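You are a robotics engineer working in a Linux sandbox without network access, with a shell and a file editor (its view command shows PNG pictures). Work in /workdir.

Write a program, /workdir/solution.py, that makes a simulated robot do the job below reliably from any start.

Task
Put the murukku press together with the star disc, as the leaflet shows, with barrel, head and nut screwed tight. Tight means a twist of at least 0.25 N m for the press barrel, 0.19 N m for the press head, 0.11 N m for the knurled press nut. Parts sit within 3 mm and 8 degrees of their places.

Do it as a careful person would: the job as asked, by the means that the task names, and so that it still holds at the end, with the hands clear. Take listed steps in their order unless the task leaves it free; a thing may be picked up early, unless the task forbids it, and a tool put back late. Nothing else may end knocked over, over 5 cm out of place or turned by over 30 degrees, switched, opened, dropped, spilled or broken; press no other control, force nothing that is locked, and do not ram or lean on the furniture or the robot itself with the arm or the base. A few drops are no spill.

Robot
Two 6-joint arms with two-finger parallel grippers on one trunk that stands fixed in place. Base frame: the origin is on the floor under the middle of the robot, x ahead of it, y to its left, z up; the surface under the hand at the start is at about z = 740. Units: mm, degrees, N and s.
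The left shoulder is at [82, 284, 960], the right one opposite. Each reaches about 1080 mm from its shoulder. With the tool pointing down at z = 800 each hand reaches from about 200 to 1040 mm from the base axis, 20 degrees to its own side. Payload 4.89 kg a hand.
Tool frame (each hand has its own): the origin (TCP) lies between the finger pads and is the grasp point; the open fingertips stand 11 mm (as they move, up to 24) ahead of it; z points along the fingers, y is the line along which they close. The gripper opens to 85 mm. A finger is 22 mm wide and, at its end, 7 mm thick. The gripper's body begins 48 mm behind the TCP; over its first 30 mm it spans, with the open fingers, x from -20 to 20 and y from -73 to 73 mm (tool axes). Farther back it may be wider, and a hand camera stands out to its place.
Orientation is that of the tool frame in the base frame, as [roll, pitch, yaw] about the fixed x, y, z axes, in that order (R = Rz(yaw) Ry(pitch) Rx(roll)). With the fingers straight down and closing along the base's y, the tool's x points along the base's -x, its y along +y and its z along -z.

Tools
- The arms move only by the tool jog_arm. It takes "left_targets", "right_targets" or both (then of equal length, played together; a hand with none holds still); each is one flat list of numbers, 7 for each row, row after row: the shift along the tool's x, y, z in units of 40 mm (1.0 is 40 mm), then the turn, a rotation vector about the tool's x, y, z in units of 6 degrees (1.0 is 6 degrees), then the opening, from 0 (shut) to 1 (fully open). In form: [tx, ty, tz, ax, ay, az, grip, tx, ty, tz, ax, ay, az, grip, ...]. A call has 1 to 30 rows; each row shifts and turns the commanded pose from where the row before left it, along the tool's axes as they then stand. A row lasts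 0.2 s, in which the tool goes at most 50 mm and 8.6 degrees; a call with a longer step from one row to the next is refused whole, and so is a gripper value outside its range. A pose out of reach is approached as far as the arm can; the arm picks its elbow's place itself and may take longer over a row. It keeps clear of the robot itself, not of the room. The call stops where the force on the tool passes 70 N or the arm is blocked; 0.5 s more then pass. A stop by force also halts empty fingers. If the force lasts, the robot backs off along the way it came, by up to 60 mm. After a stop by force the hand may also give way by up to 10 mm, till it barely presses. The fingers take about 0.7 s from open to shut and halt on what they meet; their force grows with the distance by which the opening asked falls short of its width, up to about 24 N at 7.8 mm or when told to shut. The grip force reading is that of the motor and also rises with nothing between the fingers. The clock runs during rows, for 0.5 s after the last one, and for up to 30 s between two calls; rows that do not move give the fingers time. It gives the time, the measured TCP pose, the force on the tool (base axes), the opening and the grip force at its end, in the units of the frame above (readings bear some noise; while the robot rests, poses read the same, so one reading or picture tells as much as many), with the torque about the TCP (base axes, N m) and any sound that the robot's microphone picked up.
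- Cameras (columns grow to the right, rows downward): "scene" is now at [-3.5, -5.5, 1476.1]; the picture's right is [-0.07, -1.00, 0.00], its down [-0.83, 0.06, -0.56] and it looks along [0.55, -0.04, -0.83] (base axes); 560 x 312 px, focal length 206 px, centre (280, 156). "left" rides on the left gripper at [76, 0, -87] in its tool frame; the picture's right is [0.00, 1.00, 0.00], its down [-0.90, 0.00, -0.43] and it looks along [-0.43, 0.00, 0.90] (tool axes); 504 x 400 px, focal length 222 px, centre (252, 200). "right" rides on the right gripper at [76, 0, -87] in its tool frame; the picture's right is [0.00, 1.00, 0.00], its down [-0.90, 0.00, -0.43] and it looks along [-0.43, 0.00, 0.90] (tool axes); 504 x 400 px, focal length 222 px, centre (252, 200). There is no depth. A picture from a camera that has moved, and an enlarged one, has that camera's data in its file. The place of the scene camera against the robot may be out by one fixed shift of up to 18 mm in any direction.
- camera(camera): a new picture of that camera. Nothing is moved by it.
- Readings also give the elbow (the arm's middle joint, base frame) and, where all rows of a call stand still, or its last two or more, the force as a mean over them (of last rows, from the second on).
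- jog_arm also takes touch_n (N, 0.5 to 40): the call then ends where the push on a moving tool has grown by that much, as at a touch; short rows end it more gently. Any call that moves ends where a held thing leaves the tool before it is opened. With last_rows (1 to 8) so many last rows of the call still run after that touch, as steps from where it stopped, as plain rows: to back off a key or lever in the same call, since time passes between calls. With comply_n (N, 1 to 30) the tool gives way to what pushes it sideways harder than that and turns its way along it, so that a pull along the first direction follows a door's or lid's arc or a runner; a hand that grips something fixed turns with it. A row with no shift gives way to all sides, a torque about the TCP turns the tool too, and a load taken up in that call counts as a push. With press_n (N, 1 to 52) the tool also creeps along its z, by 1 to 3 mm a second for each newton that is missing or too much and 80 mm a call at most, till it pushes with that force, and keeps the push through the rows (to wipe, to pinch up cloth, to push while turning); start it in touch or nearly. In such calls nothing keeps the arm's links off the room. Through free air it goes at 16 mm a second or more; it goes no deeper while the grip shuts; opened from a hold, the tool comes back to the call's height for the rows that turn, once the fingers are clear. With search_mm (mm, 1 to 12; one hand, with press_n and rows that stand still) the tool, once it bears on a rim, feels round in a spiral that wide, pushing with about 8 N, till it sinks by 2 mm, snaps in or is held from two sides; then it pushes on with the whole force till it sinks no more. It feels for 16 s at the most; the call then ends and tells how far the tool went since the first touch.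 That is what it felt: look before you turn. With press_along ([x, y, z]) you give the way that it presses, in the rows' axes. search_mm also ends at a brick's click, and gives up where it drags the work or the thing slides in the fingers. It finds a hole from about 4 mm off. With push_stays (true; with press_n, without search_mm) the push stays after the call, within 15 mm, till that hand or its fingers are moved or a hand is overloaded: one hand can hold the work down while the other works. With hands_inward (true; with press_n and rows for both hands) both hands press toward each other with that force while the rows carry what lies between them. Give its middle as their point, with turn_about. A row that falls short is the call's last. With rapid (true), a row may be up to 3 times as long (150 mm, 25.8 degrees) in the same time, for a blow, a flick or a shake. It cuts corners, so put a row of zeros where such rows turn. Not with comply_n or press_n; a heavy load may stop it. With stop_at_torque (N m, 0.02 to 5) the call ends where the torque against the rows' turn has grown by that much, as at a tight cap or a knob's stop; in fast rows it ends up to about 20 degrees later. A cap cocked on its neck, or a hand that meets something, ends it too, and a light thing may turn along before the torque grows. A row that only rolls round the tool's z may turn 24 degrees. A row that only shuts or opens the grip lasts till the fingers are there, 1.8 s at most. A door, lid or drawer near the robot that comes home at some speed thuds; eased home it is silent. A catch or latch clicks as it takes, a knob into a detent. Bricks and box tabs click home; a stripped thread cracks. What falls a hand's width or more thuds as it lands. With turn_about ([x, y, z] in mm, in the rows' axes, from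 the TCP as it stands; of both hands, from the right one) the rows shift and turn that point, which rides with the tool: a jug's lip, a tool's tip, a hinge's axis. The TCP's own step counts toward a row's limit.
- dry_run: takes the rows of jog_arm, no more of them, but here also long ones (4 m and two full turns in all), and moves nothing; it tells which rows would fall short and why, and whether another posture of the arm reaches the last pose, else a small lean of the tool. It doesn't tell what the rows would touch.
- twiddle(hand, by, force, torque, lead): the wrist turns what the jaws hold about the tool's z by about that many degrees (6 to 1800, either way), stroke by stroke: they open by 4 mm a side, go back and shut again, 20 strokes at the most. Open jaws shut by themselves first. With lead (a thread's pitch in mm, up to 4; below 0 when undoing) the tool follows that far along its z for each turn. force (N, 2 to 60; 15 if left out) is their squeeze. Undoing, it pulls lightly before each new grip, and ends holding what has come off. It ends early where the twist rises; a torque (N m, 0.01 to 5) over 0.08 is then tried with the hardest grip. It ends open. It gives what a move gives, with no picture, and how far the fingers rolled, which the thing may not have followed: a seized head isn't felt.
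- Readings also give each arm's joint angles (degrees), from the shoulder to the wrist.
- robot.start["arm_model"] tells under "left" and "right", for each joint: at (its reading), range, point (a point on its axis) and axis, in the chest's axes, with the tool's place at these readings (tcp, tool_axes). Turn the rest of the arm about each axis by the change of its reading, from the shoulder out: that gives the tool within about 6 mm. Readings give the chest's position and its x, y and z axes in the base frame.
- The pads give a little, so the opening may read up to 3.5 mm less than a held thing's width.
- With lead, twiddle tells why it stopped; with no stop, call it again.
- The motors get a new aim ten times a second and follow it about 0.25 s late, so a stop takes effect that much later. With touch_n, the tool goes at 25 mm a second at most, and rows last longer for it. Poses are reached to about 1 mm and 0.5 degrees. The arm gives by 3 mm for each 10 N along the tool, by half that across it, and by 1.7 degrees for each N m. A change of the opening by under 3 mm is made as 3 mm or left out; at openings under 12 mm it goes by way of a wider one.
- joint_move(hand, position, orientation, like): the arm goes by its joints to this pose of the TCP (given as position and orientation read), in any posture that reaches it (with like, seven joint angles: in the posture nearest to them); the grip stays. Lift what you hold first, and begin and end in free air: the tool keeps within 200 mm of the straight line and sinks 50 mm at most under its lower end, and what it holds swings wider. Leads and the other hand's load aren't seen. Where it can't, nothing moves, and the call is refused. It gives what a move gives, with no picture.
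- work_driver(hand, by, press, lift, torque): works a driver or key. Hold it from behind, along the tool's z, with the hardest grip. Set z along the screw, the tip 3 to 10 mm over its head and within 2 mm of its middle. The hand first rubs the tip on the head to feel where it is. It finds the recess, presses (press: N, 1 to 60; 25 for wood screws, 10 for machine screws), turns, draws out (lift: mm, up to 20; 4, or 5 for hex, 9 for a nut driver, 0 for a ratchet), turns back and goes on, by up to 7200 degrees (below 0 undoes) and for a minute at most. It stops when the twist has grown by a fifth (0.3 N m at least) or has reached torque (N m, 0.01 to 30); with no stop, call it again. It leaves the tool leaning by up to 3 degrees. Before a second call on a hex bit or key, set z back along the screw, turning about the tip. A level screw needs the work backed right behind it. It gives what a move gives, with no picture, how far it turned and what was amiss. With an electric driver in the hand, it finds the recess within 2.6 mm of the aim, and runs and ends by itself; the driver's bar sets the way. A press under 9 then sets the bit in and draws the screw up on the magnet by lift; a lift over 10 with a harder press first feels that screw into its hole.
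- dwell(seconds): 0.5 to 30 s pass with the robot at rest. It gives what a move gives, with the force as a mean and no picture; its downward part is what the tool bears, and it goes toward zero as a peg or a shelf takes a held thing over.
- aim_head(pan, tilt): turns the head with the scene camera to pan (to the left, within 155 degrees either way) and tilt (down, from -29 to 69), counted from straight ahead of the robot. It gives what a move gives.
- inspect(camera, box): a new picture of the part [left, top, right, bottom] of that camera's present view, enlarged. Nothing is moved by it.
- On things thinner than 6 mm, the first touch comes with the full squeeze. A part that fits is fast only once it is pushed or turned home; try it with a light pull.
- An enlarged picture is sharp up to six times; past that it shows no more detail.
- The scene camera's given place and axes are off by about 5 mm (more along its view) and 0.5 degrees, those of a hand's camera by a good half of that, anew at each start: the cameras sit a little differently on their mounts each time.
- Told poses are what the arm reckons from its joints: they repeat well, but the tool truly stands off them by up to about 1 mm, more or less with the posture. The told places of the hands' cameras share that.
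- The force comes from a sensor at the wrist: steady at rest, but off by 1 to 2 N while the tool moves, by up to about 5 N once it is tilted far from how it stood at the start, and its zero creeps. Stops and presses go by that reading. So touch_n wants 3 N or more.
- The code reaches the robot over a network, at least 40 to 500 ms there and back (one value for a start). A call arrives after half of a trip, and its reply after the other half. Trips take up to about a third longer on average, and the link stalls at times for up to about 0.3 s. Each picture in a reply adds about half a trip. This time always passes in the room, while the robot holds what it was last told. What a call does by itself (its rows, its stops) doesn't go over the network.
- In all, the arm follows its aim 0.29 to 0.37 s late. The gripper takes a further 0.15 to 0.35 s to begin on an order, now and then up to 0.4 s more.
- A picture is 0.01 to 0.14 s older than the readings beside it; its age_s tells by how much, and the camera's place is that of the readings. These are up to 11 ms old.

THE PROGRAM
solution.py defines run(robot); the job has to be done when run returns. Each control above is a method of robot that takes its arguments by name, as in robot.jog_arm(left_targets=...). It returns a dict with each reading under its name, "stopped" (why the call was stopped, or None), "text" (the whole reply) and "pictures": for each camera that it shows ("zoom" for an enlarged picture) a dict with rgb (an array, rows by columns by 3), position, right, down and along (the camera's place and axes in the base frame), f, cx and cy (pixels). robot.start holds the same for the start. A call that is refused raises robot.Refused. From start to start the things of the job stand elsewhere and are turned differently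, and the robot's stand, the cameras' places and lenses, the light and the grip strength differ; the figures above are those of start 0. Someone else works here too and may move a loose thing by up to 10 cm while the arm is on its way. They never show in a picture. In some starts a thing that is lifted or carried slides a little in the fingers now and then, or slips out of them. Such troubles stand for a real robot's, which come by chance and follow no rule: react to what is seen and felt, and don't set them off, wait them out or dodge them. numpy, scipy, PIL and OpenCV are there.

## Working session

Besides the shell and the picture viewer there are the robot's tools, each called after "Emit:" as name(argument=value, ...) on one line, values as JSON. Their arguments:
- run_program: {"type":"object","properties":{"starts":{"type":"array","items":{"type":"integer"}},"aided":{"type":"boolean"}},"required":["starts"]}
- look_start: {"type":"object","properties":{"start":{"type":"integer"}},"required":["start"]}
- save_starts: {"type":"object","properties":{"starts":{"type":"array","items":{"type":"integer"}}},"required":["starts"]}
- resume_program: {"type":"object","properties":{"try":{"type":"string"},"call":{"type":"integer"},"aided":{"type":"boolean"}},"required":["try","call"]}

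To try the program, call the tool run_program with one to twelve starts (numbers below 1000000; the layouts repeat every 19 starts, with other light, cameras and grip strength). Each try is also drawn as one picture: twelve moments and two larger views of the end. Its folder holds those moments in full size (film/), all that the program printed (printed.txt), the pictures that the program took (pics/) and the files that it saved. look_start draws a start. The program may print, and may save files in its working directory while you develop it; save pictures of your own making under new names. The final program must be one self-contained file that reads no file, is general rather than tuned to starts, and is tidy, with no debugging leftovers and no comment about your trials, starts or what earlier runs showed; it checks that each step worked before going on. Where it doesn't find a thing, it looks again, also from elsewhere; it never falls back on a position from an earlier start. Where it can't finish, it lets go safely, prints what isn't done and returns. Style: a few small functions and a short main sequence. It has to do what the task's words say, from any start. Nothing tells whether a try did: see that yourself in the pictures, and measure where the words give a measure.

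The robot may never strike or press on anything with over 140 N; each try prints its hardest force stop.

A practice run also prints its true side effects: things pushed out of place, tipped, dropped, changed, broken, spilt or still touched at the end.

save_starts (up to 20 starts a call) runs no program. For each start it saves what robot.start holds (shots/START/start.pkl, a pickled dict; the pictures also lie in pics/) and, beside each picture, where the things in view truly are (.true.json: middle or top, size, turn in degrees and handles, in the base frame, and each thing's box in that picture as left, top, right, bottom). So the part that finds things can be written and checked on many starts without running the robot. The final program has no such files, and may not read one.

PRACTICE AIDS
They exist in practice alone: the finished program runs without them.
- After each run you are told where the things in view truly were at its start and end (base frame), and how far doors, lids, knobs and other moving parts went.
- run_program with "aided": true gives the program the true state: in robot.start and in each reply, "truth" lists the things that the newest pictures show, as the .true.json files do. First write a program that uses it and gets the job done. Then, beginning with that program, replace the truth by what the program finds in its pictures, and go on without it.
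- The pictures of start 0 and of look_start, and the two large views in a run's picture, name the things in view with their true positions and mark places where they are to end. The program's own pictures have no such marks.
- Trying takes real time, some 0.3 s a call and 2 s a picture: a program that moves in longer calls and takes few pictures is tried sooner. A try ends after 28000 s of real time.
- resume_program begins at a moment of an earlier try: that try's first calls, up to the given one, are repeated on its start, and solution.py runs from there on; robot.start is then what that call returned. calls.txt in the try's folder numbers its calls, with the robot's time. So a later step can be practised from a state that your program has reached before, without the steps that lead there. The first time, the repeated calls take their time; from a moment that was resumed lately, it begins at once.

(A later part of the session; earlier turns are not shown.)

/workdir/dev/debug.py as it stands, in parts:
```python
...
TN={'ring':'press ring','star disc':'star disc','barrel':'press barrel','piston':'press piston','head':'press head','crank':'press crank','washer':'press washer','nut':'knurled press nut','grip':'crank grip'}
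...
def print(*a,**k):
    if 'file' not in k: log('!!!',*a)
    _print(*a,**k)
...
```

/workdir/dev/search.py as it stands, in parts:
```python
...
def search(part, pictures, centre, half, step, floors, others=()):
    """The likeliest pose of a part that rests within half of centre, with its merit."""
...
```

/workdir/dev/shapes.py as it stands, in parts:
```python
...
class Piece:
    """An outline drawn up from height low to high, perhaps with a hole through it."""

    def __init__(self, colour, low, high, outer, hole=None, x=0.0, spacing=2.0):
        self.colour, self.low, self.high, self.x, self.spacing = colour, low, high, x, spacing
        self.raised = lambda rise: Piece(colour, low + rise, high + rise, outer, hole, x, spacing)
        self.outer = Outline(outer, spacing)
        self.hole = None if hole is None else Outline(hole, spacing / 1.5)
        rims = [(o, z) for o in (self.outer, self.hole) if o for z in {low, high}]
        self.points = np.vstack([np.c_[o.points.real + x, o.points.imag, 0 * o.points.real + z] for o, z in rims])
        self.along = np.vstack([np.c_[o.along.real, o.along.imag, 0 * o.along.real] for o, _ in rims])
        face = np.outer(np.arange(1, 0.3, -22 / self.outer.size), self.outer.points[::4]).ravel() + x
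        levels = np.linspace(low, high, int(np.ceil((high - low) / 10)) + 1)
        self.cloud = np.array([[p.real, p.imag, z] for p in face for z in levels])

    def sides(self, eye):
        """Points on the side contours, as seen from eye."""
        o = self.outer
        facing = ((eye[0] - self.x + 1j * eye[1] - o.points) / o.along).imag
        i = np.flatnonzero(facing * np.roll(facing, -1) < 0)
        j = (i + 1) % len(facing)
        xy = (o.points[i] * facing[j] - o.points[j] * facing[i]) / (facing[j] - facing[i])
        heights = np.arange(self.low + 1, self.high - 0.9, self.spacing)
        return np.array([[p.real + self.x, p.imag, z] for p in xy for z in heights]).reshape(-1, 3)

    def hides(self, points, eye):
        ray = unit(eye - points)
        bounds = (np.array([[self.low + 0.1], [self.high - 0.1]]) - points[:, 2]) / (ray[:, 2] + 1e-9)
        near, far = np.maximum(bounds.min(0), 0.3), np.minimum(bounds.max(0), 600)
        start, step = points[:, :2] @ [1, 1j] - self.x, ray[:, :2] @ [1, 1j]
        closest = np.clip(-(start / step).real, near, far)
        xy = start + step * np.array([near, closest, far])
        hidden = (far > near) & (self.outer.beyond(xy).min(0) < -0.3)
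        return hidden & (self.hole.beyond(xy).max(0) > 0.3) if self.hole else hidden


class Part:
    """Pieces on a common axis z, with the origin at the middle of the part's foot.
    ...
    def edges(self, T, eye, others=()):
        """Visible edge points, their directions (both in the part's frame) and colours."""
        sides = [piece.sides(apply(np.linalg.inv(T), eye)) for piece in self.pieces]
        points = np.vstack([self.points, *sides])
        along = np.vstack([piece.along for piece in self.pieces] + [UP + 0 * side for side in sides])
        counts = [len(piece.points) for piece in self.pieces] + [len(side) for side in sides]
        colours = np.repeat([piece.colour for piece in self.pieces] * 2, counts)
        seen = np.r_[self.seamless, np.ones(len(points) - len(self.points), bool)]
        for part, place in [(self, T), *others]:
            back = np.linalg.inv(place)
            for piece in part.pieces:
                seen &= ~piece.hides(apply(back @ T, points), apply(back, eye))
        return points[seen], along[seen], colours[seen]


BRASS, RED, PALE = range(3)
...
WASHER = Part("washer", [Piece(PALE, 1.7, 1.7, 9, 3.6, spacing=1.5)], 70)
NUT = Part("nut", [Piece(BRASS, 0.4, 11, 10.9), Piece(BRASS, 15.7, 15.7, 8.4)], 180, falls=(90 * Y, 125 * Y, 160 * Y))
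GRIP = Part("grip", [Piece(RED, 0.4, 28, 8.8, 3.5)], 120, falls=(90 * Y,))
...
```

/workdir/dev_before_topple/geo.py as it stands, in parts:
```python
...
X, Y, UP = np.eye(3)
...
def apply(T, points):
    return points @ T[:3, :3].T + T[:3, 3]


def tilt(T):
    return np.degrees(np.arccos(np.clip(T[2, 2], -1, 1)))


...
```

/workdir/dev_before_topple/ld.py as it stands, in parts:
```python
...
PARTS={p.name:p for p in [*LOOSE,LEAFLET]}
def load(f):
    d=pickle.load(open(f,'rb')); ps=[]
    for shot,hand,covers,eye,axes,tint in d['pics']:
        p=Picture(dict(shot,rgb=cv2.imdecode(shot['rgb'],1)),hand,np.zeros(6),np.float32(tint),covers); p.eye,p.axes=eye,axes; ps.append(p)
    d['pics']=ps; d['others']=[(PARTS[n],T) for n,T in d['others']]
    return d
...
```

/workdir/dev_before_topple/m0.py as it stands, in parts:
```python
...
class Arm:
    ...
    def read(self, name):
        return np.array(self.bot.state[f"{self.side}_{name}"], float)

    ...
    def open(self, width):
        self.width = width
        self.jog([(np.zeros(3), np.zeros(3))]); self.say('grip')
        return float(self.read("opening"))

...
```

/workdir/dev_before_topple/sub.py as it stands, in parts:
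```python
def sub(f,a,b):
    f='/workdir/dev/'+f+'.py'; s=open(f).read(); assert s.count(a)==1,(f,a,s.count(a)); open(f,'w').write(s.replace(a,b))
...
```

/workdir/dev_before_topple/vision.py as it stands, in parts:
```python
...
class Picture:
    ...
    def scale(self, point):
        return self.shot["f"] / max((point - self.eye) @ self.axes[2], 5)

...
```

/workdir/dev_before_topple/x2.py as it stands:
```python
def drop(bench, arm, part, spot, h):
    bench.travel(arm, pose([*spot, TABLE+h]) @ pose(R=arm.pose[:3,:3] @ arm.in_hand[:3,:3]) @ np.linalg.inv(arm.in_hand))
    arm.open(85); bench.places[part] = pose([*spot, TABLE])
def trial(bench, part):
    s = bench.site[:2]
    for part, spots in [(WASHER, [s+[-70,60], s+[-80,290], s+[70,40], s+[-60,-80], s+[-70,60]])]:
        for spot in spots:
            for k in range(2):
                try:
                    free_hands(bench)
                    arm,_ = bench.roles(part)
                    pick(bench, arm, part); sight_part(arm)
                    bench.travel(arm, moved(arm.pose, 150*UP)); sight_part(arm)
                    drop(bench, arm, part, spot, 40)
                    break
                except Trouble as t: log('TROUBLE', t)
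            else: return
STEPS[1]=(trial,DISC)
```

```bash
cd /workdir && cat dev/steps.py; cat build.sh res.sh; cat dev/debug.py; cat dev/x2.py
```

```text
# ---------------------------------------------------------------- screwing

# The twist asked for and the one aimed at; the push, the twist that ends the running in and its most strokes;
# how the other hand holds the press (heights from the table); and the hold for the last turn.
Thread = namedtuple("Thread", "tight aim push snug strokes steady hold")
THREADS = {BARREL: Thread(0.25, 0.35, 8, 0.14, 5, Hold(16.3, 9.5, 57, (62,)), Hold(88, 9, 48)),
           HEAD: Thread(0.19, 0.33, 6, 0.12, 5, Hold(47, 12, 48, (70,)), Hold(5, 11, 57, (-50,))),
           NUT: Thread(0.11, 0.145, 4, 0.08, 10, Hold(91, 11, 57, (72,)), TOP_HOLDS[NUT])}


def steady(bench, arm, hold):
    """Take hold of the press from the arm's own side."""
    def way(hand):
        return [hand, back(hand, 28), back(hand, 55)]

    if arm.width:
        bench.park(bench.other(arm))
        arm.open(85)
        grips = [(abs(aside) / 4, hold_pose(hold, (aside - 102) * arm.sign, hold.leans[0])) for aside in range(-45, 46, 9)]
        hand, grip = bench.choose(arm, [(cost, pose(bench.site) @ T, T) for cost, T in grips], 85, way, bench.fitted)
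        bench.travel(arm, back(hand, 55))
        bench.sight_press(arm, hold.height + 10)
        close_in(arm, pose(bench.site) @ grip, hold.width)


def run_in(bench, arm, part):
    """Spin a part down its thread from above, stroke by stroke, until it resists."""
    thread, hold = THREADS[part], TOP_HOLDS[part]
    hand = hold_pose(hold, 180)
    arm.open(hold.width + 14)
    bench.travel(arm, back(seated(bench, part) @ hand, 35))
    arm.roll(arm.roll_to(-165 * arm.sense), 20)
    bench.sight_press(arm, min(FITS[part].seat + hold.height, 110))
    for stroke in range(thread.strokes):
        arm.roll(arm.roll_to(-165 * arm.sense), 20)
        goal = seated(bench, part) @ hold_pose(hold, bearing(arm.pose[:3, 0]))
        if stroke:
            arm.go(goal)
            arm.grip(hold.width)
        else:
            close_in(arm, goal, hold.width)
        stopped = arm.roll(330, 12, press_n=thread.push, stop_at_torque=thread.snug)
        arm.open(hold.width + 14)
        if stopped:
            break
    bench.places[part] = seated(bench, part)
    release(arm)


def tighten(bench, arm, part):
    """Turn a part in small steps until a wrist measures a twist well over the one asked for.

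    A leaning hand's reading drifts as it swings; there the hand that holds the press measures."""
    thread = THREADS[part]
    hold, lean = thread.hold, thread.hold.leans[0]
    hand = hold_pose(hold, bearing(bench.other(arm).pose[:3, 0]) + 20, lean)
    meter, sign = (bench.other(arm), -1) if lean else (arm, 1)
    arm.open(hold.width + 16)
    bench.travel(arm, back(seated(bench, part) @ hand, 40))
    bench.sight_press(arm, min(FITS[part].seat + hold.height, 110))
    zero = np.mean([meter.rest().twist(bench.site) for _ in range(5)])
    close_in(arm, seated(bench, part) @ hand, hold.width)
    twists = [0, 0]
    while len(twists) < 22 and np.mean(twists[-3:]) < thread.aim:
        arm.swing(bench.site, -UP, 2.4, 1.2)
        twists.append(sign * (meter.twist(bench.site) - zero))
    release(arm, 16)
    if np.mean(twists[-3:]) < 1.15 * thread.tight:
        raise Trouble(f"the {part.name} does not come tight")


# ---------------------------------------------------------------- the job

def calibrate_hand(bench, arm):
    """Measure how a hand's camera sits, from pictures of the ring taken with the hand turned three ways."""
    pictures = []
    bench.park(bench.other(arm))
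    arm.open(85)
    for azimuth, height, aside in (190, 60, 0), (190, 100, -50), (100, 60, 0), (100, 100, 50), (280, 60, 0), (280, 100, 50):
        bench.travel(arm, pose(bench.site + height * UP, tool(azimuth * arm.sign)) @ pose(aside * Y))
        pictures.append(arm.close_up(bench.site + 9 * UP, 55))
    score, T = search(RING, pictures[:1], bench.site, 18, 2, [TABLE])
    if score < 0.2:
        raise Trouble("the ring is not where it was put")
    error, T = calibrate(RING, pose(T[:3, 3] * [1, 1, 0] + TABLE * UP), pictures)
    if min(merit(RING, T, [picture]) for picture in pictures) < 0.15:
        raise Trouble("the pictures of the ring disagree")
    arm.error = error
    bench.shift_press(T[:3, 3] - bench.site)


def set_ring(bench, ring):
    """Stand the ring in the open between the two hands, and use it to check their cameras."""
    bench.fitted.clear()
    if DISC not in bench.places:
        bench.survey()
    if DISC not in bench.places:
        raise Trouble("the star disc is nowhere to be seen")
    bench.site = bench.middle(DISC) * [1, 1, 0] + [130, -250, TABLE]
    bench.wall = bench.site + WALL
    arm, other = bench.roles(ring)
    pick(bench, arm, ring)
    put(bench, arm, [bench.site], [0])
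    bench.fitted.append(ring)
    bench.places[ring], bench.worker = pose(bench.site), arm
    calibrate_hand(bench, arm)
    calibrate_hand(bench, other)


def check_seat(bench, part):
    """See that a part sits in its place; if it doesn't, it counts as loose again."""
    if not (sits(bench, bench.worker, part) or sits(bench, bench.worker, part)):
        bench.fitted.remove(part)
        raise Trouble(f"the {part.name} does not sit in its place")


def fit_part(bench, part):
    """Fetch a part, stand it up first if it lies, put it in its place and see that it sits there.

    Only one end of the barrel has the ring's thread: the other one sinks too deep, and is turned up."""
    *_, stop, end = FITS[part]
    for _ in range(5):
        if part in bench.fitted:
            return check_seat(bench, part)
        if part is BARREL and DISC not in bench.fitted:
            fit_part(bench, DISC)
        arm, other = bench.roles(part)
        if part is GRIP:
            steady(bench, other, THREADS[NUT].steady)
        if not pick(bench, arm, part):
            put_aside(bench, arm)
            continue
        height, R = insert(bench, arm, part)
        if part is BARREL and height < stop - 1.8:
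            arm.go(moved(arm.pose, 25 * UP), 5)
            turn_over(bench, arm)
            bench.worker = arm
            check_seat(bench, DISC)
            continue
        bench.places[part], bench.worker = pose(seat(bench, part) + (stop if part in THREADS else end) * UP, R), arm
        bench.fitted.append(part)
        release(arm, 7 if part is PISTON else 12)
        if part is CRANK and height > stop + 4:
            push_crank(bench, arm)
    raise Trouble(f"the {part.name} does not catch the thread")


def screw(bench, part):
    """Run a part in, then tighten it while the other hand holds the press."""
    if part not in bench.fitted:
        fit_part(bench, part)
    arm, other = bench.worker, bench.other(bench.worker)
    bench.park(other)
    if part is NUT:
        steady(bench, other, THREADS[part].steady)
    run_in(bench, arm, part)
    steady(bench, other, THREADS[part].steady)
    tighten(bench, arm, part)
    bench.park(other)
    if not sits(bench, arm, part):
        raise Trouble(f"the {part.name} is not screwed down")
    if part is NUT:
        sight_crank(bench, arm)


def free_hands(bench):
    """Put down what a hand carries, let go of what it holds, and draw it out from among the things."""
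    for arm in sorted(bench.arms, key=lambda arm: arm.part is not None):
        if arm.part and arm.rest().read("opening") < 8:
            bench.places[arm.part] = pose(arm.pose[:3, 3] * [1, 1, 0] + TABLE * UP)
            arm.open(85)
        if arm.part in SIDE_HOLDS:
            put_aside(bench, arm)
        elif arm.part:
            set_down(bench, arm, arm.taken_at)
        elif not arm.width or gaps(bench.obstacles(arm), arm.boxes(), arm.pose).min() < 12:
            release(arm, 16)


def attempt(bench, step, part, tries=7):
    for again in range(tries):
        part.upset = again > 0
        try:
            free_hands(bench)
            if again and bench.fitted and step is not withdraw:
                bench.find_press()
            if again and step is screw:
                bench.worker = bench.other(bench.worker)
            if again == 2 and step is not withdraw:
                bench.survey()
            step(bench, part)
            return True
        except Trouble as trouble:
            print(f"{step.__name__} ({part.name}): {trouble}")
    return False


def withdraw(bench, _):
    bench.withdraw()


STEPS = [(set_ring, RING), (fit_part, DISC), (fit_part, BARREL), (screw, BARREL), (fit_part, PISTON), (fit_part, HEAD),
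         (screw, HEAD), (fit_part, CRANK), (fit_part, WASHER), (fit_part, NUT), (screw, NUT), (fit_part, GRIP)]


def run(robot):
    bench, steps = Bench(robot), list(STEPS)
    while steps and attempt(bench, *steps[0]):
        del steps[0]
    attempt(bench, withdraw, RING)
    print("Not done: " + ", ".join(f"{step.__name__} ({part.name})" for step, part in steps) if steps else "Done.")
#!/bin/bash
cd /workdir/dev; cat geo.py shapes.py vision.py search.py arm.py bench.py hands.py steps.py > ../solution.py
for f in "$@"; do cat $f.py >> ../solution.py; done; python -m pyflakes ../solution.py 2>/dev/null; wc -l ../solution.py
#!/bin/bash
# res.sh run k [stop] : debug build that resumes from state k of a run
./build.sh debug; echo "D.RESUME='/workdir/runs/$1/state$2.pkl'; D.STOP=${3:-None}" >> solution.py
python3 -c "import pickle;print('calls',pickle.load(open('/workdir/runs/$1/state$2.pkl','rb'))['calls'])"
# DEBUG
import pickle, sys, time, os
cv2.setNumThreads(1)
np.set_printoptions(precision=1, suppress=True, linewidth=200)
TN={'ring':'press ring','star disc':'star disc','barrel':'press barrel','piston':'press piston','head':'press head','crank':'press crank','washer':'press washer','nut':'knurled press nut','grip':'crank grip'}
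ALL=[RING,DISC,HEAD,BARREL,*SPARES,PISTON,CRANK,NUT,GRIP,WASHER,LEAFLET]
class D: truth={}; t=0; calls=0; n=0; bench=None; step=''; RESUME=None; STOP=None
def log(*a):
    with open('log.txt','a') as f: print('[%4.0f #%d]'%(D.t,D.calls),*a,file=f)
def tr(part):
    t=D.truth.get(TN.get(part.name))
    return t and np.array(t['centre'],float)
def err(part,T):
    c=tr(part)
    return '' if c is None else 'est-true %s tilt %.1f/%s'%(apply(T,part.middle)-c,tilt(T),D.truth[TN[part.name]]['tilt'])
_call=Arm.call
def call(a,name,**k):
    D.calls+=1; r=_call(a,name,**k); D.t=r.get('time',D.t)
    for t in r.get('truth') or []:
        o=D.truth.get(t['name'])
        if o and t['name'] not in [TN.get(p.name) for p in D.bench.fitted+[x.part for x in D.bench.arms if x.part]] and t['name']!='towel' and np.linalg.norm(np.subtract(o['centre'],t['centre']))>4: log('   MOVED',t['name'],o['centre'],'->',t['centre'],'tilt',t['tilt'])
        D.truth[t['name']]=t
    if name=='jog_arm':
        opts={x:v for x,v in k.items() if 'targets' not in x}
        extra=' | '.join(l for l in r['text'].split('\n') if l and 'joints allow' not in l and not l.startswith('hardest') and not l.startswith(('right_','left_','chest','head pan','time','stopped','truth')))[:150]
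        if r['stopped'] or extra or 'press_n' in opts or 'stop_at_torque' in opts:
            log('     jog',a.side[0],sys._getframe(3).f_code.co_name,*opts.values(),a.read('position'),'F',a.read('contact_force'),'Tz %.2f'%a.read('ft_torque')[2],'op',a.read('opening'),'q7 %.0f'%a.read('joint angles')[6],'STOP '+r['stopped'][11:70] if r['stopped'] else '',extra)
    return r
Arm.call=call
def overlay(p,part,T,others=()):
    im=p.shot['rgb'][...,::-1].astype(np.float32)/255; im=(np.clip(im/np.percentile(im,99),0,1)**.7*255).astype(np.uint8)
    fr=p.layers(1)[-1].real<.5; im[fr,0]=np.minimum(255,im[fr,0].astype(int)+50)
    for q in p.outline(part,T,others)[1]:
        if abs(q)<3000: cv2.circle(im,(int(q.real*8),int(q.imag*8)),8,(0,255,0),-1,cv2.LINE_AA,3)
    return im
def keep(tag,part,T0,T,pictures,args=(),others=()):
    D.n+=1; os.makedirs('dbg',exist_ok=True); name='dbg/%03d_%s_%s'%(D.n,tag,part.name.replace(' ',''))
    cv2.imwrite(name+'.jpg',np.hstack([overlay(p,part,T,others) for p in pictures]))
    ps=[(dict(p.shot,rgb=cv2.imencode('.jpg',p.shot['rgb'],[1,97])[1]),p.hand,p.covers,p.eye,p.axes,(p.shot['rgb']/(p.rgb+1e-6)).reshape(-1,3).max(0)) for p in pictures]
    b=D.bench
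    pickle.dump(dict(tag=tag,part=part.name,T0=T0,T=T,pics=ps,args=args,others=[(o.name,U) for o,U in others],truth=D.truth,step=D.step,fitted=[(p.name,b.places[p]) for p in b.fitted]),open(name+'.pkl','wb'))
    return D.n
_fit=fit
def fit(part,T,pictures,doubt,others=(),reach=2.5,axes=np.eye(3)):
    R,s=_fit(part,T,pictures,doubt,others,reach,axes); who=sys._getframe(1).f_code.co_name
    if who not in ('<listcomp>','search','still_there','<genexpr>'):
        n=keep(who,part,T,R,pictures,(doubt,reach,axes),others)
        e=err(part,R) if part.name!='press' else '' if tr(RING) is None else 'est-true %s'%(R[:2,3]-tr([p for p in (RING,BARREL,HEAD) if p in D.bench.fitted][-1])[:2])
        log('   fit%d'%n,who,part.name,'sup %.2f'%s,'shift',apply(R,part.middle)-apply(T,part.middle),'turn %.1f'%np.linalg.norm(rotvec(R[:3,:3]@T[:3,:3].T)),e)
    return R,s
_search=search
def search(part,pictures,*a):
    s,T=_search(part,pictures,*a); who=sys._getframe(1).f_code.co_name
    if who!='finds':
        n=keep(who,part,pose(np.r_[a[0],0][:3]),pose() if T is None else T,pictures,a[1:4]); log('   search%d'%n,who,part.name,'%.2f'%s,'' if T is None else '%s %s'%(apply(T,part.middle),err(part,T)))
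    return s,T
_cal=calibrate
def calibrate(part,T,pictures):
    e,R=_cal(part,T,pictures); n=keep('calib',part,T,R,pictures); log('   calib%d'%n,e[:3],np.round(e[3:],2).tolist(),[round(float(merit(part,R,[p])),2) for p in pictures],err(part,R)); return e,R
def wrap(owner,name,after=None):
    f=globals()[name] if owner is None else getattr(owner,name)
    def g(*a,**k):
        if not after: log(' ',name,*[x.name if isinstance(x,Part) else x.side for x in a if isinstance(x,(Part,Arm))])
        r=f(*a,**k)
        if after: after(r,*a)
        return r
    g.__name__=name
    globals().__setitem__(name,g) if owner is None else setattr(owner,name,g)
for n in ('pick','insert','sits','steady','run_in','tighten','set_down','calibrate_hand','turn_over','push_crank'): wrap(None,n)
wrap(Bench,'survey')
def updated(r,b,*a):
    s=' '.join('%s:%s'%(p.name[:2],'-' if p not in b.places else '%.0f'%np.linalg.norm(b.middle(p)-tr(p)) if tr(p) is not None else '%d,%d'%tuple(b.middle(p)[:2])) for p in ALL if p not in b.fitted)
    log('   update',s)
wrap(Bench,'update',updated)
def chosen(r,b,arm,*a):
    if len(a)>3 or arm.part: T=r[0]; log('   choose',T[:3,3],'az %.0f lean %.0f'%(bearing(T[:3,0]),np.degrees(np.arccos(-T[2,2]*.99999))*np.sign(T[2,0])))
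wrap(Bench,'choose',chosen)
wrap(Arm,'grip',lambda r,a,w:log('     grip',a.side[0],a.read('position'),'op',a.read('opening'),'f',a.read('grip_force'),'F',a.read('contact_force')))
_tw=Arm.twist; D.tw=[]
wrap(Arm,'twist',lambda r,a,p:D.tw.append('%.2f'%r))
wrap(None,'insert',lambda r,*a:log('   height %.1f'%r[0]))
wrap(Arm,'open',lambda r,a,w:D.tw and (log('     twists',*D.tw),D.tw.clear()) or a.width and sys._getframe(2).f_code.co_name=='release' and log('     let go',a.side[0],a.read('position'),'op',a.read('opening')))
_print=print
def print(*a,**k):
    if 'file' not in k: log('!!!',*a)
    _print(*a,**k)
_attempt=attempt
def attempt(b,step,part,*a):
    D.bench=b; D.step=step.__name__+' '+part.name; k=STEPS.index((step,part)) if (step,part) in STEPS else 99
    if D.RESUME:
        S=pickle.load(open(D.RESUME,'rb'))
        if k<S['k']: return True
        D.RESUME=None; b.places={ALL[i]:T for i,T in S['places'].items()}; b.fitted=[ALL[i] for i in S['fitted']]; b.site=S['site']; b.worker=b.arms[S['worker']]; D.calls=S['calls']
        for x,v in zip(b.arms,S['arms']): x.error,x.tint,x.width=v
    if D.STOP is not None and D.STOP<k<99: return False
    log('STEP',k,D.step,'cpu %.0f'%time.process_time())
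    pickle.dump(dict(k=k,calls=D.calls,places={ALL.index(p):T for p,T in b.places.items()},fitted=[ALL.index(p) for p in b.fitted],site=b.site,worker=int(getattr(b,'worker',0) is b.arms[1]),arms=[(x.error,x.tint,x.width) for x in b.arms]),open('state%d.pkl'%k,'wb'))
    r=_attempt(b,step,part,*a)
    if tr(RING) is not None: log('  truth',' '.join('%s %s t%s'%(p.name[:2],tr(p)-tr(RING)*[1,1,0]-TABLE*UP-[0,0,p.middle[2]],D.truth[TN[p.name]]['tilt']) for p in b.fitted[-2:] if tr(p) is not None))
    return r
def trial(bench, _):
    for part, slants in (GRIP,[90]),(CRANK,[90]),(NUT,[90]),(NUT,[90,170]),(CRANK,[90,170]):
        try:
            log('EXPERIMENT',part.name,slants); part.upset=True
            for slant in slants:
                free_hands(bench); arm,_=bench.roles(part)
                keep_=LOW_HOLDS[part]
                if slant>100: LOW_HOLDS[part]=keep_._replace(leans=(130,-125))
                try: pick(bench,arm,part,UP if slant<100 else 0*UP)
                finally: LOW_HOLDS[part]=keep_
                put_aside(bench,arm,[slant])
        except Trouble as t: log('TROUBLE',t)
        log('RIGHTING')
        for k in range(4):
            try:
                free_hands(bench); arm,_=bench.roles(part); bench.look(arm,part)
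                if tilt(bench.places[part])<45: break
                pick(bench,arm,part); put_aside(bench,arm)
            except Trouble as t: log('TROUBLE',t)
STEPS[7]=(trial,CRANK)
```

```bash
cd /workdir && cat dev/ld.py dev/raw.py dev/tile.py dev/ins.sh; ls runs | tail -20; ls runs/054_start40/dbg | grep nut | head -60; grep -n "nut" runs/054_start40/log.txt | head -60
```

```text
import pickle,sys,glob,numpy as np,cv2
src=''.join(open(f'/workdir/dev/{f}.py').read() for f in 'geo shapes vision search arm bench hands steps'.split())
exec(src)
np.set_printoptions(precision=1, suppress=True, linewidth=200)
PARTS={p.name:p for p in [*LOOSE,LEAFLET]}
def load(f):
    d=pickle.load(open(f,'rb')); ps=[]
    for shot,hand,covers,eye,axes,tint in d['pics']:
        p=Picture(dict(shot,rgb=cv2.imdecode(shot['rgb'],1)),hand,np.zeros(6),np.float32(tint),covers); p.eye,p.axes=eye,axes; ps.append(p)
    d['pics']=ps; d['others']=[(PARTS[n],T) for n,T in d['others']]
    return d
import json,os
LAY=pickle.load(open('/workdir/dev/layouts.pkl','rb'))
def shot(run,n):
    f=glob.glob(f'/workdir/runs/{run}/pics/{n:03d}_*.json')[0]; s={k:np.array(v) for k,v in json.load(open(f)).items()}
    s['rgb']=cv2.imread(f[:-4]+'png')[...,::-1].copy()
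    R=np.c_[-s['down'],s['right'],s['along']]@turn(Y,25.5)
    return s,pose(s['position']-R@CAMERA,R)
def pic(run,n,tint=None,error=np.zeros(6)):
    s,hand=shot(run,n); return Picture(s,hand,error,table_tint([s]) if tint is None else tint,list(apply(hand,box_points(hand_boxes(85)[:4]))))
def calls(run): return [int(os.path.basename(f)[:3]) for f in sorted(glob.glob(f'/workdir/runs/{run}/pics/*.json'))]
def survey_views(run):
    ns=[n for n in calls(run) if n][:16]; out=[]
    for part in (ns[:8],ns[8:]):
        t=table_tint([shot(run,n)[0] for n in part]); out.append([pic(run,n,t) for n in part])
    return out
def wide_of(run,p):
    for n in calls(run):
        j=json.load(open(glob.glob(f'/workdir/runs/{run}/pics/{n:03d}_*.json')[0]))
        if n and j['f']<240 and np.abs(np.array(j['position'])-p.shot['position']).max()<.15:
            q=pic(run,n,np.float32((p.shot['rgb']/(p.rgb+1e-6)).reshape(-1,3).max(0))); q.eye,q.axes=p.eye,p.axes; return q
import pickle,sys,cv2,numpy as np
def raw(f):
    d=pickle.load(open(f,'rb')); out=[]
    for p in d['pics']:
        im=cv2.imdecode(p[0]['rgb'],1)[...,::-1].astype(np.float32)/255
        im=(np.clip(im/np.percentile(im,99.5),0,1)**.8*255).astype(np.uint8); out.append(cv2.resize(im,(504,400)))
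    return out
if __name__=='__main__':
    ims=[i for f in sys.argv[2:] for i in raw(f)]
    while len(ims)%3: ims.append(ims[0]*0)
    cv2.imwrite(sys.argv[1],np.vstack([np.hstack(ims[i:i+3]) for i in range(0,len(ims),3)]))
import sys,cv2,numpy as np
n=int(sys.argv[2]); ims=[cv2.resize(cv2.imread(f),(504,400)) for f in sys.argv[3:]]
while len(ims)%n: ims.append(ims[0]*0)
cv2.imwrite(sys.argv[1],np.vstack([np.hstack(ims[i:i+n]) for i in range(0,len(ims),n)]))
#!/bin/bash
# ins.sh run-prefix : insertion tries, twists and troubles per start
for d in runs/$1_start*; do echo -n "${d##*start}: "; awk '/  insert/{printf " %s", substr($NF,1,2)} /jog . lower.*STOP/{printf "."} /  height/{printf "%.0f", $NF} /twists/{printf " [%d:%s,%s,%s]", NF-7,$(NF-2),$(NF-1),$NF} /turn_over/{printf " FLIP"} /leant|blocked/{printf " LEANT"} /!!!/{printf " !"}' $d/log.txt; echo; grep -h MOVED $d/log.txt | awk '{print "      ", $0}' | grep -v "crank grip\|piston" | cut -c1-120; sed 's/^/    > /' $d/printed.txt; done
049_start45
049_start46
049_start47
049_start48
049_start49
049_start50
049_start51
049_start52
050_start0
051_start10
052_start4
053_start53
053_start54
053_start55
053_start57
053_start59
053_start63
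053_start64
053_start65
054_start40
013_look_nut.jpg
013_look_nut.pkl
014_look_nut.jpg
014_look_nut.pkl
015_look_nut.jpg
015_look_nut.pkl
016_pick_nut.jpg
016_pick_nut.pkl
017_pick_nut.jpg
017_pick_nut.pkl
018_look_nut.jpg
018_look_nut.pkl
019_look_nut.jpg
019_look_nut.pkl
020_pick_nut.jpg
020_pick_nut.pkl
021_pick_nut.jpg
021_pick_nut.pkl
022_look_nut.jpg
022_look_nut.pkl
023_look_nut.jpg
023_look_nut.pkl
024_pick_nut.jpg
024_pick_nut.pkl
025_pick_nut.jpg
025_pick_nut.pkl
026_look_nut.jpg
026_look_nut.pkl
027_look_nut.jpg
027_look_nut.pkl
028_pick_nut.jpg
028_pick_nut.pkl
029_pick_nut.jpg
029_pick_nut.pkl
030_look_nut.jpg
030_look_nut.pkl
031_look_nut.jpg
031_look_nut.pkl
032_look_nut.jpg
032_look_nut.pkl
033_pick_nut.jpg
033_pick_nut.pkl
034_pick_nut.jpg
034_pick_nut.pkl
035_look_nut.jpg
035_look_nut.pkl
46:[ 872 #558] EXPERIMENT nut [90]
47:[ 872 #558]   pick right nut
49:[ 883 #566]    search13 look nut 0.62 [ 624.9 -341.9  751.7] est-true [-0.1  0.1 -5.3] tilt 163.9/0
53:[ 893 #574]    search14 look nut 0.63 [ 624.9 -342.1  751.4] est-true [-0.1 -0.1 -5.6] tilt 163.9/0
54:[ 893 #574]   pick right nut
56:[ 903 #582]    search15 look nut 0.60 [ 625.1 -341.9  751.7] est-true [ 0.1  0.1 -5.3] tilt 163.8/0
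58:[ 914 #589]    fit16 pick nut sup 0.36 shift [ 0.1 -0.  -0.4] turn 1.1 est-true [ 0.2  0.1 -5.7] tilt 164.5/0
59:[ 914 #589]    fit17 pick nut sup 0.18 shift [-0.1  0.1 -0.2] turn 0.1 est-true [ 0.1  0.2 -5.9] tilt 164.6/0
67:[ 950 #611]    search18 look nut 0.41 [652.5 -75.2 749. ] est-true [ 0.5  1.8 -2. ] tilt 160.4/90
68:[ 950 #611]   pick right nut
70:[ 960 #619]    search19 look nut 0.45 [652.4 -75.3 749.2] est-true [ 0.4  1.7 -1.8] tilt 160.3/90
72:[ 971 #626]    fit20 pick nut sup 0.31 shift [-0.5  0.4  1. ] turn 0.6 est-true [-0.   2.1 -0.8] tilt 160.3/90
73:[ 971 #626]    fit21 pick nut sup 0.24 shift [-0.1 -0.   0. ] turn 0.1 est-true [-0.2  2.1 -0.8] tilt 160.3/90
79:[ 995 #638]    MOVED knurled press nut [655.0, -72.0, 753.0] -> [658.0, -69.0, 751.0] tilt 90
82:[1005 #648]    search22 look nut 0.42 [657.  -67.8 750. ] est-true [-1.   1.2 -1. ] tilt 160.4/90
83:[1005 #648]   pick right nut
85:[1018 #656]    search23 look nut 0.44 [657.8 -67.9 747.4] est-true [-0.2  1.1 -3.6] tilt 162.3/90
87:[1029 #663]    fit24 pick nut sup 0.35 shift [-0.2  0.2  0.2] turn 1.0 est-true [-0.4  1.3 -3.4] tilt 163.0/90
88:[1029 #663]    fit25 pick nut sup 0.25 shift [-0.3  0.  -0.1] turn 0.1 est-true [-0.8  1.3 -3.5] tilt 163.1/90
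96:[1062 #685]    search26 look nut 0.44 [651.9 -71.1 746.6] est-true [ 0.9  0.9 -4.4] tilt 161.3/88
97:[1062 #685]   pick right nut
99:[1074 #693]    search27 look nut 0.41 [651.5 -71.  748.8] est-true [ 0.5  1.  -2.2] tilt 161.3/88
101:[1086 #700]    fit28 pick nut sup 0.28 shift [-0.6  0.4  1.2] turn 0.8 est-true [-0.2  1.4 -1.1] tilt 162.0/88
102:[1086 #700]    fit29 pick nut sup 0.22 shift [-0.2  0.1  0. ] turn 0.0 est-true [-0.4  1.5 -1. ] tilt 162.0/88
105:[1094 #703] EXPERIMENT nut [90, 170]
107:[1097 #705]   pick right nut
109:[1106 #714]    search30 look nut 0.42 [649.9 -71.  751.7] est-true [-1.1  1.   0.7] tilt 159.4/88
113:[1114 #722]    search31 look nut 0.38 [651.  -70.8 749.3] est-true [ 0.   1.2 -1.7] tilt 161.4/88
114:[1114 #722]   pick right nut
116:[1124 #730]    search32 look nut 0.39 [650.5 -71.1 751.2] est-true [-0.5  0.9  0.2] tilt 159.4/88
118:[1135 #737]    fit33 pick nut sup 0.31 shift [-0.1  0.1  0.6] turn 0.4 est-true [-0.6  1.   0.8] tilt 159.3/88
119:[1135 #737]    fit34 pick nut sup 0.25 shift [0.1 0.1 0. ] turn 0.1 est-true [-0.5  1.1  0.8] tilt 159.3/88
126:[1168 #759]    search35 look nut 0.63 [655.  -70.8 749.4] est-true [ 0.  -0.8  0.4] tilt 0.7/0
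165:[1303 #843] !!! Not done: fit_part (washer), fit_part (nut), screw (nut), fit_part (grip)
```

```bash
cd /workdir && D=runs/054_start40/dbg; python dev/raw.py /tmp/a.png $D/016_pick_nut.pkl $D/020_pick_nut.pkl $D/024_pick_nut.pkl $D/033_pick_nut.pkl; ls runs/043_start35/dbg | grep -E "^2[01][0-9].*nut.*pkl"
```

```text
201_sight_part_nut.pkl
203_sight_part_nut.pkl
205_sight_part_nut.pkl
208_look_nut.pkl
209_pick_nut.pkl
210_pick_nut.pkl
212_look_nut.pkl
213_pick_nut.pkl
214_pick_nut.pkl
215_sight_part_nut.pkl
217_sight_part_nut.pkl
219_sight_part_nut.pkl
```

View /tmp/a.png

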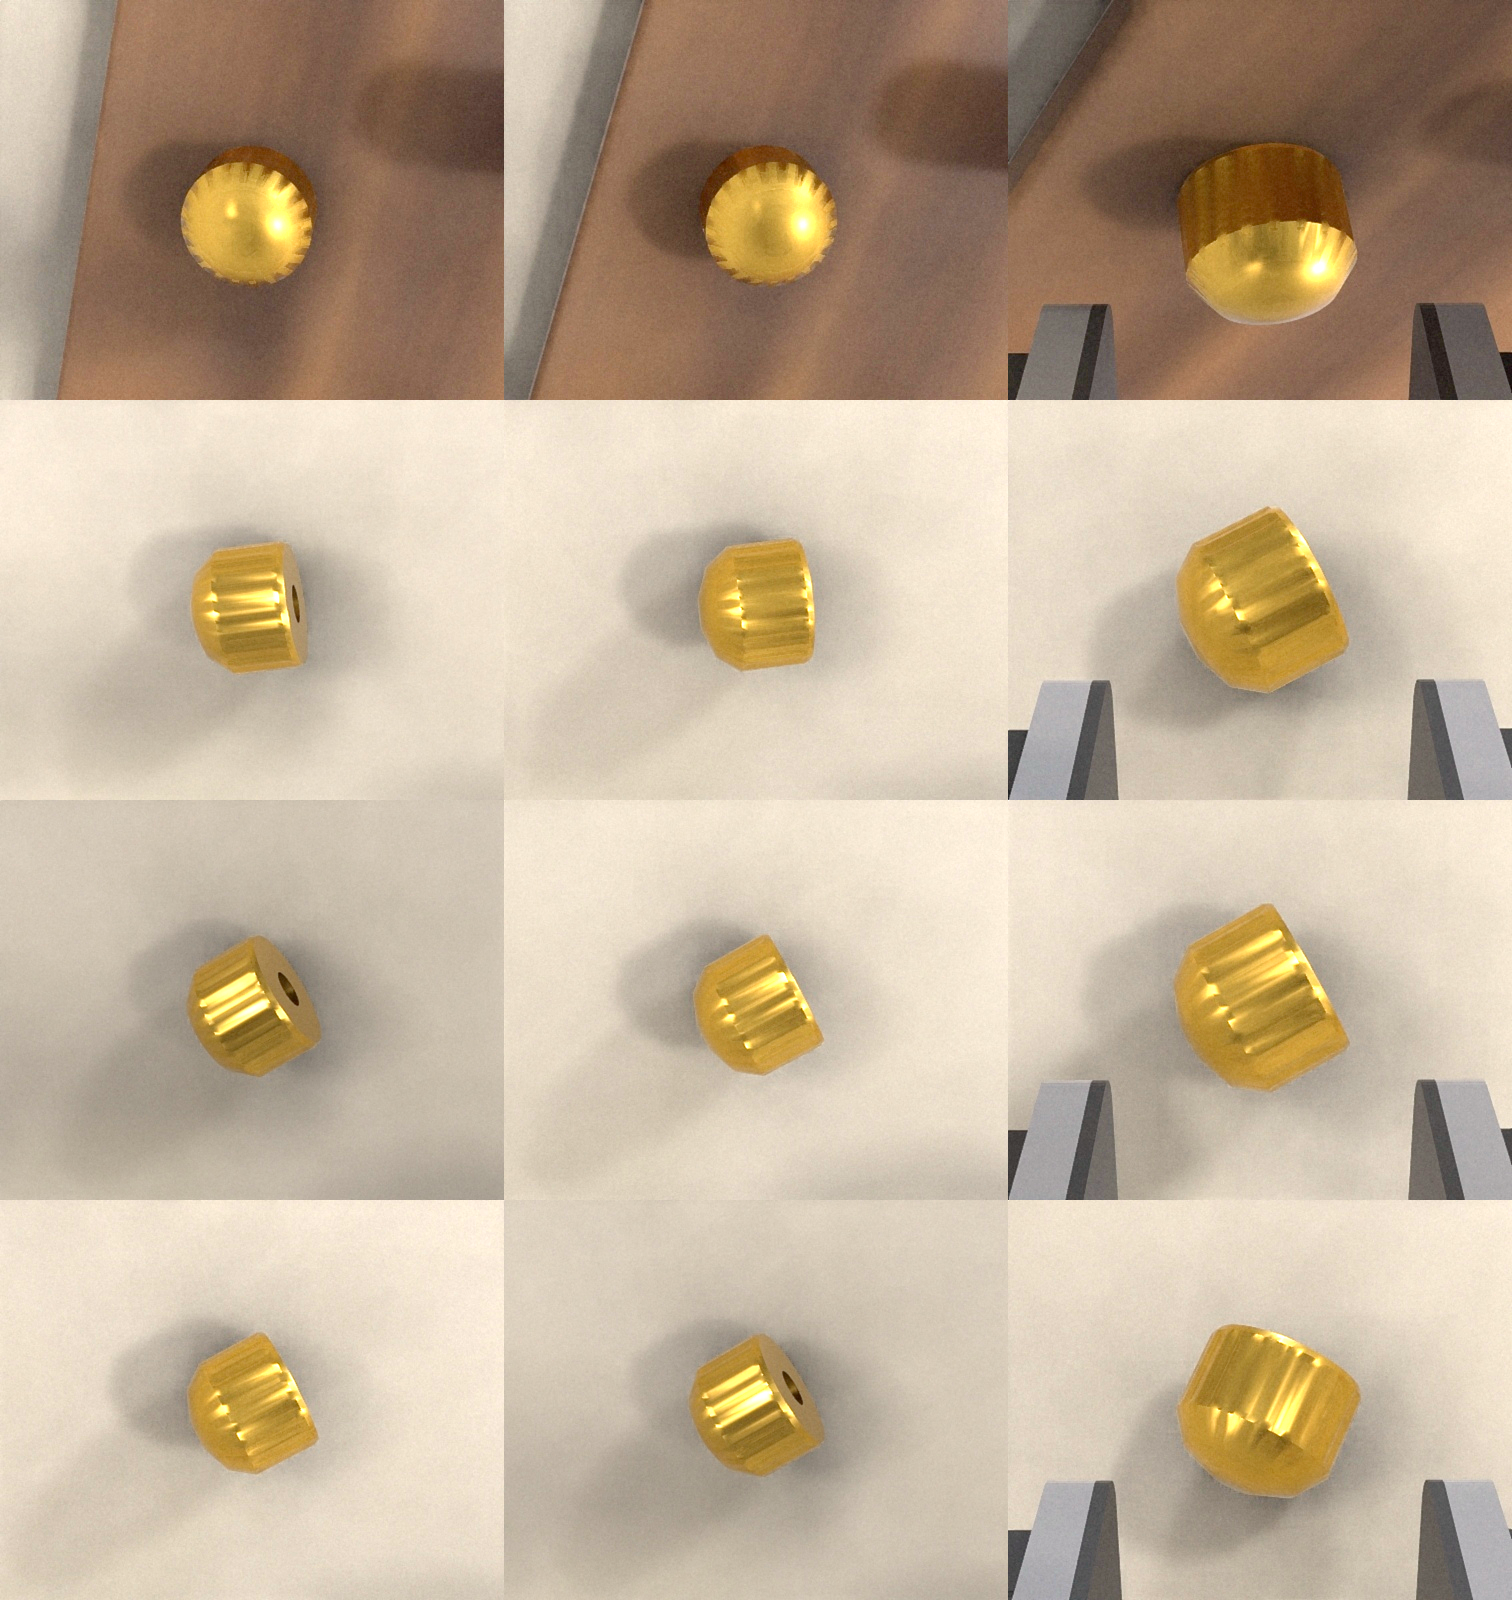

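```bash
cd /workdir && cat > /tmp/ed.py <<'EOF'
exec(open('dev/sub.py').read())
sub('shapes','''    """An outline drawn up from height low to high, perhaps with a hole through it."""

    def __init__(self, colour, low, high, outer, hole=None, x=0.0, spacing=2.0):
        self.colour, self.low, self.high, self.x, self.spacing = colour, low, high, x, spacing
        self.raised = lambda rise: Piece(colour, low + rise, high + rise, outer, hole, x, spacing)
''','''    """An outline drawn up from height low to high, shrinking by taper for each mm, perhaps with a hole through it."""

    def __init__(self, colour, low, high, outer, hole=None, x=0.0, spacing=2.0, taper=0.0):
        self.colour, self.low, self.high, self.x, self.spacing, self.taper = colour, low, high, x, spacing, taper
        self.raised = lambda rise: Piece(colour, low + rise, high + rise, outer, hole, x, spacing, taper)
        self.scale = lambda z: 1 - taper * (z - low)
''')
sub('shapes','''        rims = [(o, z) for o in (self.outer, self.hole) if o for z in {low, high}]
        self.points = np.vstack([np.c_[o.points.real + x, o.points.imag, 0 * o.points.real + z] for o, z in rims])
        self.along = np.vstack([np.c_[o.along.real, o.along.imag, 0 * o.along.real] for o, _ in rims])
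''','''        rims = [(o, z) for o in (self.outer, self.hole) if o for z in {low, high}]
        self.points = np.array([[p.real + x, p.imag, z] for o, z in rims for p in o.points * self.scale(z)])
        self.along = np.array([[p.real, p.imag, 0] for o, _ in rims for p in o.along])
''')
sub('shapes','''eye[1] - o.points) / o.along).imag''','''eye[1] - o.points * self.scale(eye[2])) / o.along).imag''')
sub('shapes','''[[p.real + self.x, p.imag, z] for p in xy for z in heights]''','''[[p.real + self.x, p.imag, z] for z in heights for p in xy * self.scale(z)]''')
sub('shapes','''        closest = np.clip(-(start / step).real, near, far)
        xy = start + step * np.array([near, closest, far])
''','''        runs = np.array([near, np.clip(-(start / step).real, near, far), far])
        xy = (start + step * runs) / self.scale(np.clip(points[:, 2] + ray[:, 2] * runs, self.low, self.high))
''')
sub('shapes','''        along = np.vstack([piece.along for piece in self.pieces] + [UP + 0 * side for side in sides])
''','''        slants = [UP - piece.taper * side * [1, 1, 0] for piece, side in zip(self.pieces, sides)]
        along = np.vstack([piece.along for piece in self.pieces] + slants)
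''')
sub('shapes','''NUT = Part("nut", [Piece(BRASS, 0.4, 11, 10.9), Piece(BRASS, 15.7, 15.7, 8.4)], 180, falls=(90 * Y, 125 * Y, 160 * Y))''','''NUT = Part("nut", [Piece(BRASS, 0.4, 11, 10.9, 2.8), Piece(BRASS, 11, 15.7, 10.9, taper=0.049)], 180,
           falls=(90 * Y, 125 * Y, 160 * Y))''')
EOF
cp -r dev dev_ctx8; python /tmp/ed.py; cat dev/sub.py
cat > dev/t_nut.py <<'EOF'
exec(open('/workdir/dev/ld.py').read())
name=sys.argv[1]; part=PARTS[name]; TN={'nut':'knurled press nut','grip':'crank grip','piston':'press piston','crank':'press crank'}[name]
for f in sys.argv[2:]:
    d=load(f); t=d['truth'][TN]; c=np.array(t['centre'],float); out=[]
    keep=part.slants
    for s in keep+part.falls:
        part.slants=(s,); sc,T=search(part,d['pics'],d['T0'][:3,3],*d['args'])
        out.append('%.2f/%3.0f'%(sc,tilt(T)) if T is not None else '   -    ')
    part.slants=keep; part.upset=True
    sc,T=search(part,d['pics'],d['T0'][:3,3],*d['args']); part.upset=False
    print(f[5:-13],'true %3d'%t['tilt'],*out,'=>',*(() if T is None else ('%.2f %3.0f'%(sc,tilt(T)),apply(T,part.middle)-c,'WRONG'*int(abs(tilt(T)-t['tilt'])>20))))
EOF
python dev/t_nut.py nut runs/054_start40/dbg/*look_nut.pkl runs/043_start35/dbg/*look_nut.pkl runs/053_*/dbg/*look_nut.pkl
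```

```text
def sub(f,a,b):
    f='/workdir/dev/'+f+'.py'; s=open(f).read(); assert s.count(a)==1,(f,a,s.count(a)); open(f,'w').write(s.replace(a,b))
def between(f,a,b,new):
    f='/workdir/dev/'+f+'.py'; s=open(f).read(); i=s.index(a); j=s.index(b,i+1) if b else len(s); open(f,'w').write(s[:i]+new+s[j:])
054_start40/dbg/013 true   0 0.53/  1 0.31/ 87 0.42/126 0.53/164 => 0.53   1 [ 0.3 -0.  -0.3] 
054_start40/dbg/014 true   0 0.53/  0 0.30/ 86 0.43/127 0.51/164 => 0.53   0 [ 0.1 -0.1 -0.2] 
054_start40/dbg/015 true   0 0.53/  1 0.31/ 88 0.43/126 0.51/164 => 0.53   1 [ 0.4 -0.1 -0.3] 
054_start40/dbg/018 true  90 0.41/  7 0.44/ 87 0.27/128 0.34/162 => 0.44  87 [-0.   0.7 -0.3] 
054_start40/dbg/019 true  90 0.39/  7 0.46/ 87 0.28/124 0.35/157 => 0.46  87 [-0.1  0.7 -0.1] 
054_start40/dbg/022 true  90 0.36/  5 0.43/ 86 0.28/121 0.32/159 => 0.43  86 [-0.5 -0.1 -0.2] 
054_start40/dbg/023 true  90 0.38/  3 0.44/ 89 0.29/127 0.33/162 => 0.44  89 [-0.9  0.3 -0.4] 
054_start40/dbg/026 true  88 0.37/  4 0.45/ 84 0.26/122 0.34/159 => 0.45  84 [-0.2  0.   0.1] 
054_start40/dbg/027 true  88 0.38/  4 0.39/ 88 0.24/122 0.34/159 => 0.39  88 [-0.5  0.6  1. ] 
054_start40/dbg/030 true  88 0.37/  3 0.44/ 84 0.25/125 0.33/157 => 0.44  84 [-0.2  0.  -0.4] 
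054_start40/dbg/031 true  88 0.38/  4 0.42/ 84 0.25/126 0.31/158 => 0.42  84 [ 0.   0.1 -0.2] 
054_start40/dbg/032 true  88 0.39/  4 0.42/ 86 0.26/122 0.33/159 => 0.42  86 [-0.2  0.2 -0.1] 
054_start40/dbg/035 true   0 0.49/  1 0.31/ 88 0.32/124 0.37/160 => 0.49   1 [ 0.  -0.8  1.1] 
043_start35/dbg/134 true   0 0.52/  0 0.28/ 87 0.38/127 0.47/164 => 0.52   0 [-0.4 -0.   0. ] 
043_start35/dbg/148 true 180 0.42/  1 0.29/ 91 0.37/126 0.55/167 => 0.55 167 [ 0.5 -1.2  1.7] 
043_start35/dbg/178 true 180 0.43/  3 0.28/ 92 0.36/127 0.56/167 => 0.56 167 [-1.7 -0.3  2.7] 
043_start35/dbg/208 true 180 0.45/  3 0.27/ 91 0.37/125 0.55/167 => 0.55 167 [-1.8  0.6  2.2] 
043_start35/dbg/212 true 158 0.47/  6 0.30/ 86 0.32/125 0.68/159 => 0.68 159 [-0.8 -0.1  1. ] 
053_start53/dbg/100 true   0 0.51/  2 0.27/ 87 0.38/127 0.49/166 => 0.51   2 [ 0.4 -0.   0.7] 
053_start55/dbg/087 true   0 0.55/  2 0.33/ 86 0.44/127 0.52/164 => 0.55   2 [-0.6 -0.7 -0.4] 
053_start57/dbg/089 true   0 0.51/  1 0.29/ 87 0.40/127 0.51/163 => 0.51   1 [-0.3  0.3  0. ] 
053_start59/dbg/091 true   0 0.51/  1 0.29/ 88 0.39/127 0.47/164 => 0.51   1 [ 0.4 -0.3 -0. ] 
053_start63/dbg/103 true   0 0.52/  1 0.28/ 87 0.45/128 0.51/165 => 0.52   1 [-0.3 -0.1  1.5] 
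053_start64/dbg/127 true   0 0.49/  1 0.29/ 88 0.43/128 0.49/164 => 0.49 164 [-0.5  0.  -3.1] WRONG
053_start65/dbg/089 true   0 0.55/  0 0.32/ 86 0.43/127 0.53/166 => 0.55   0 [-0.1 -0.4  2.1] 
```

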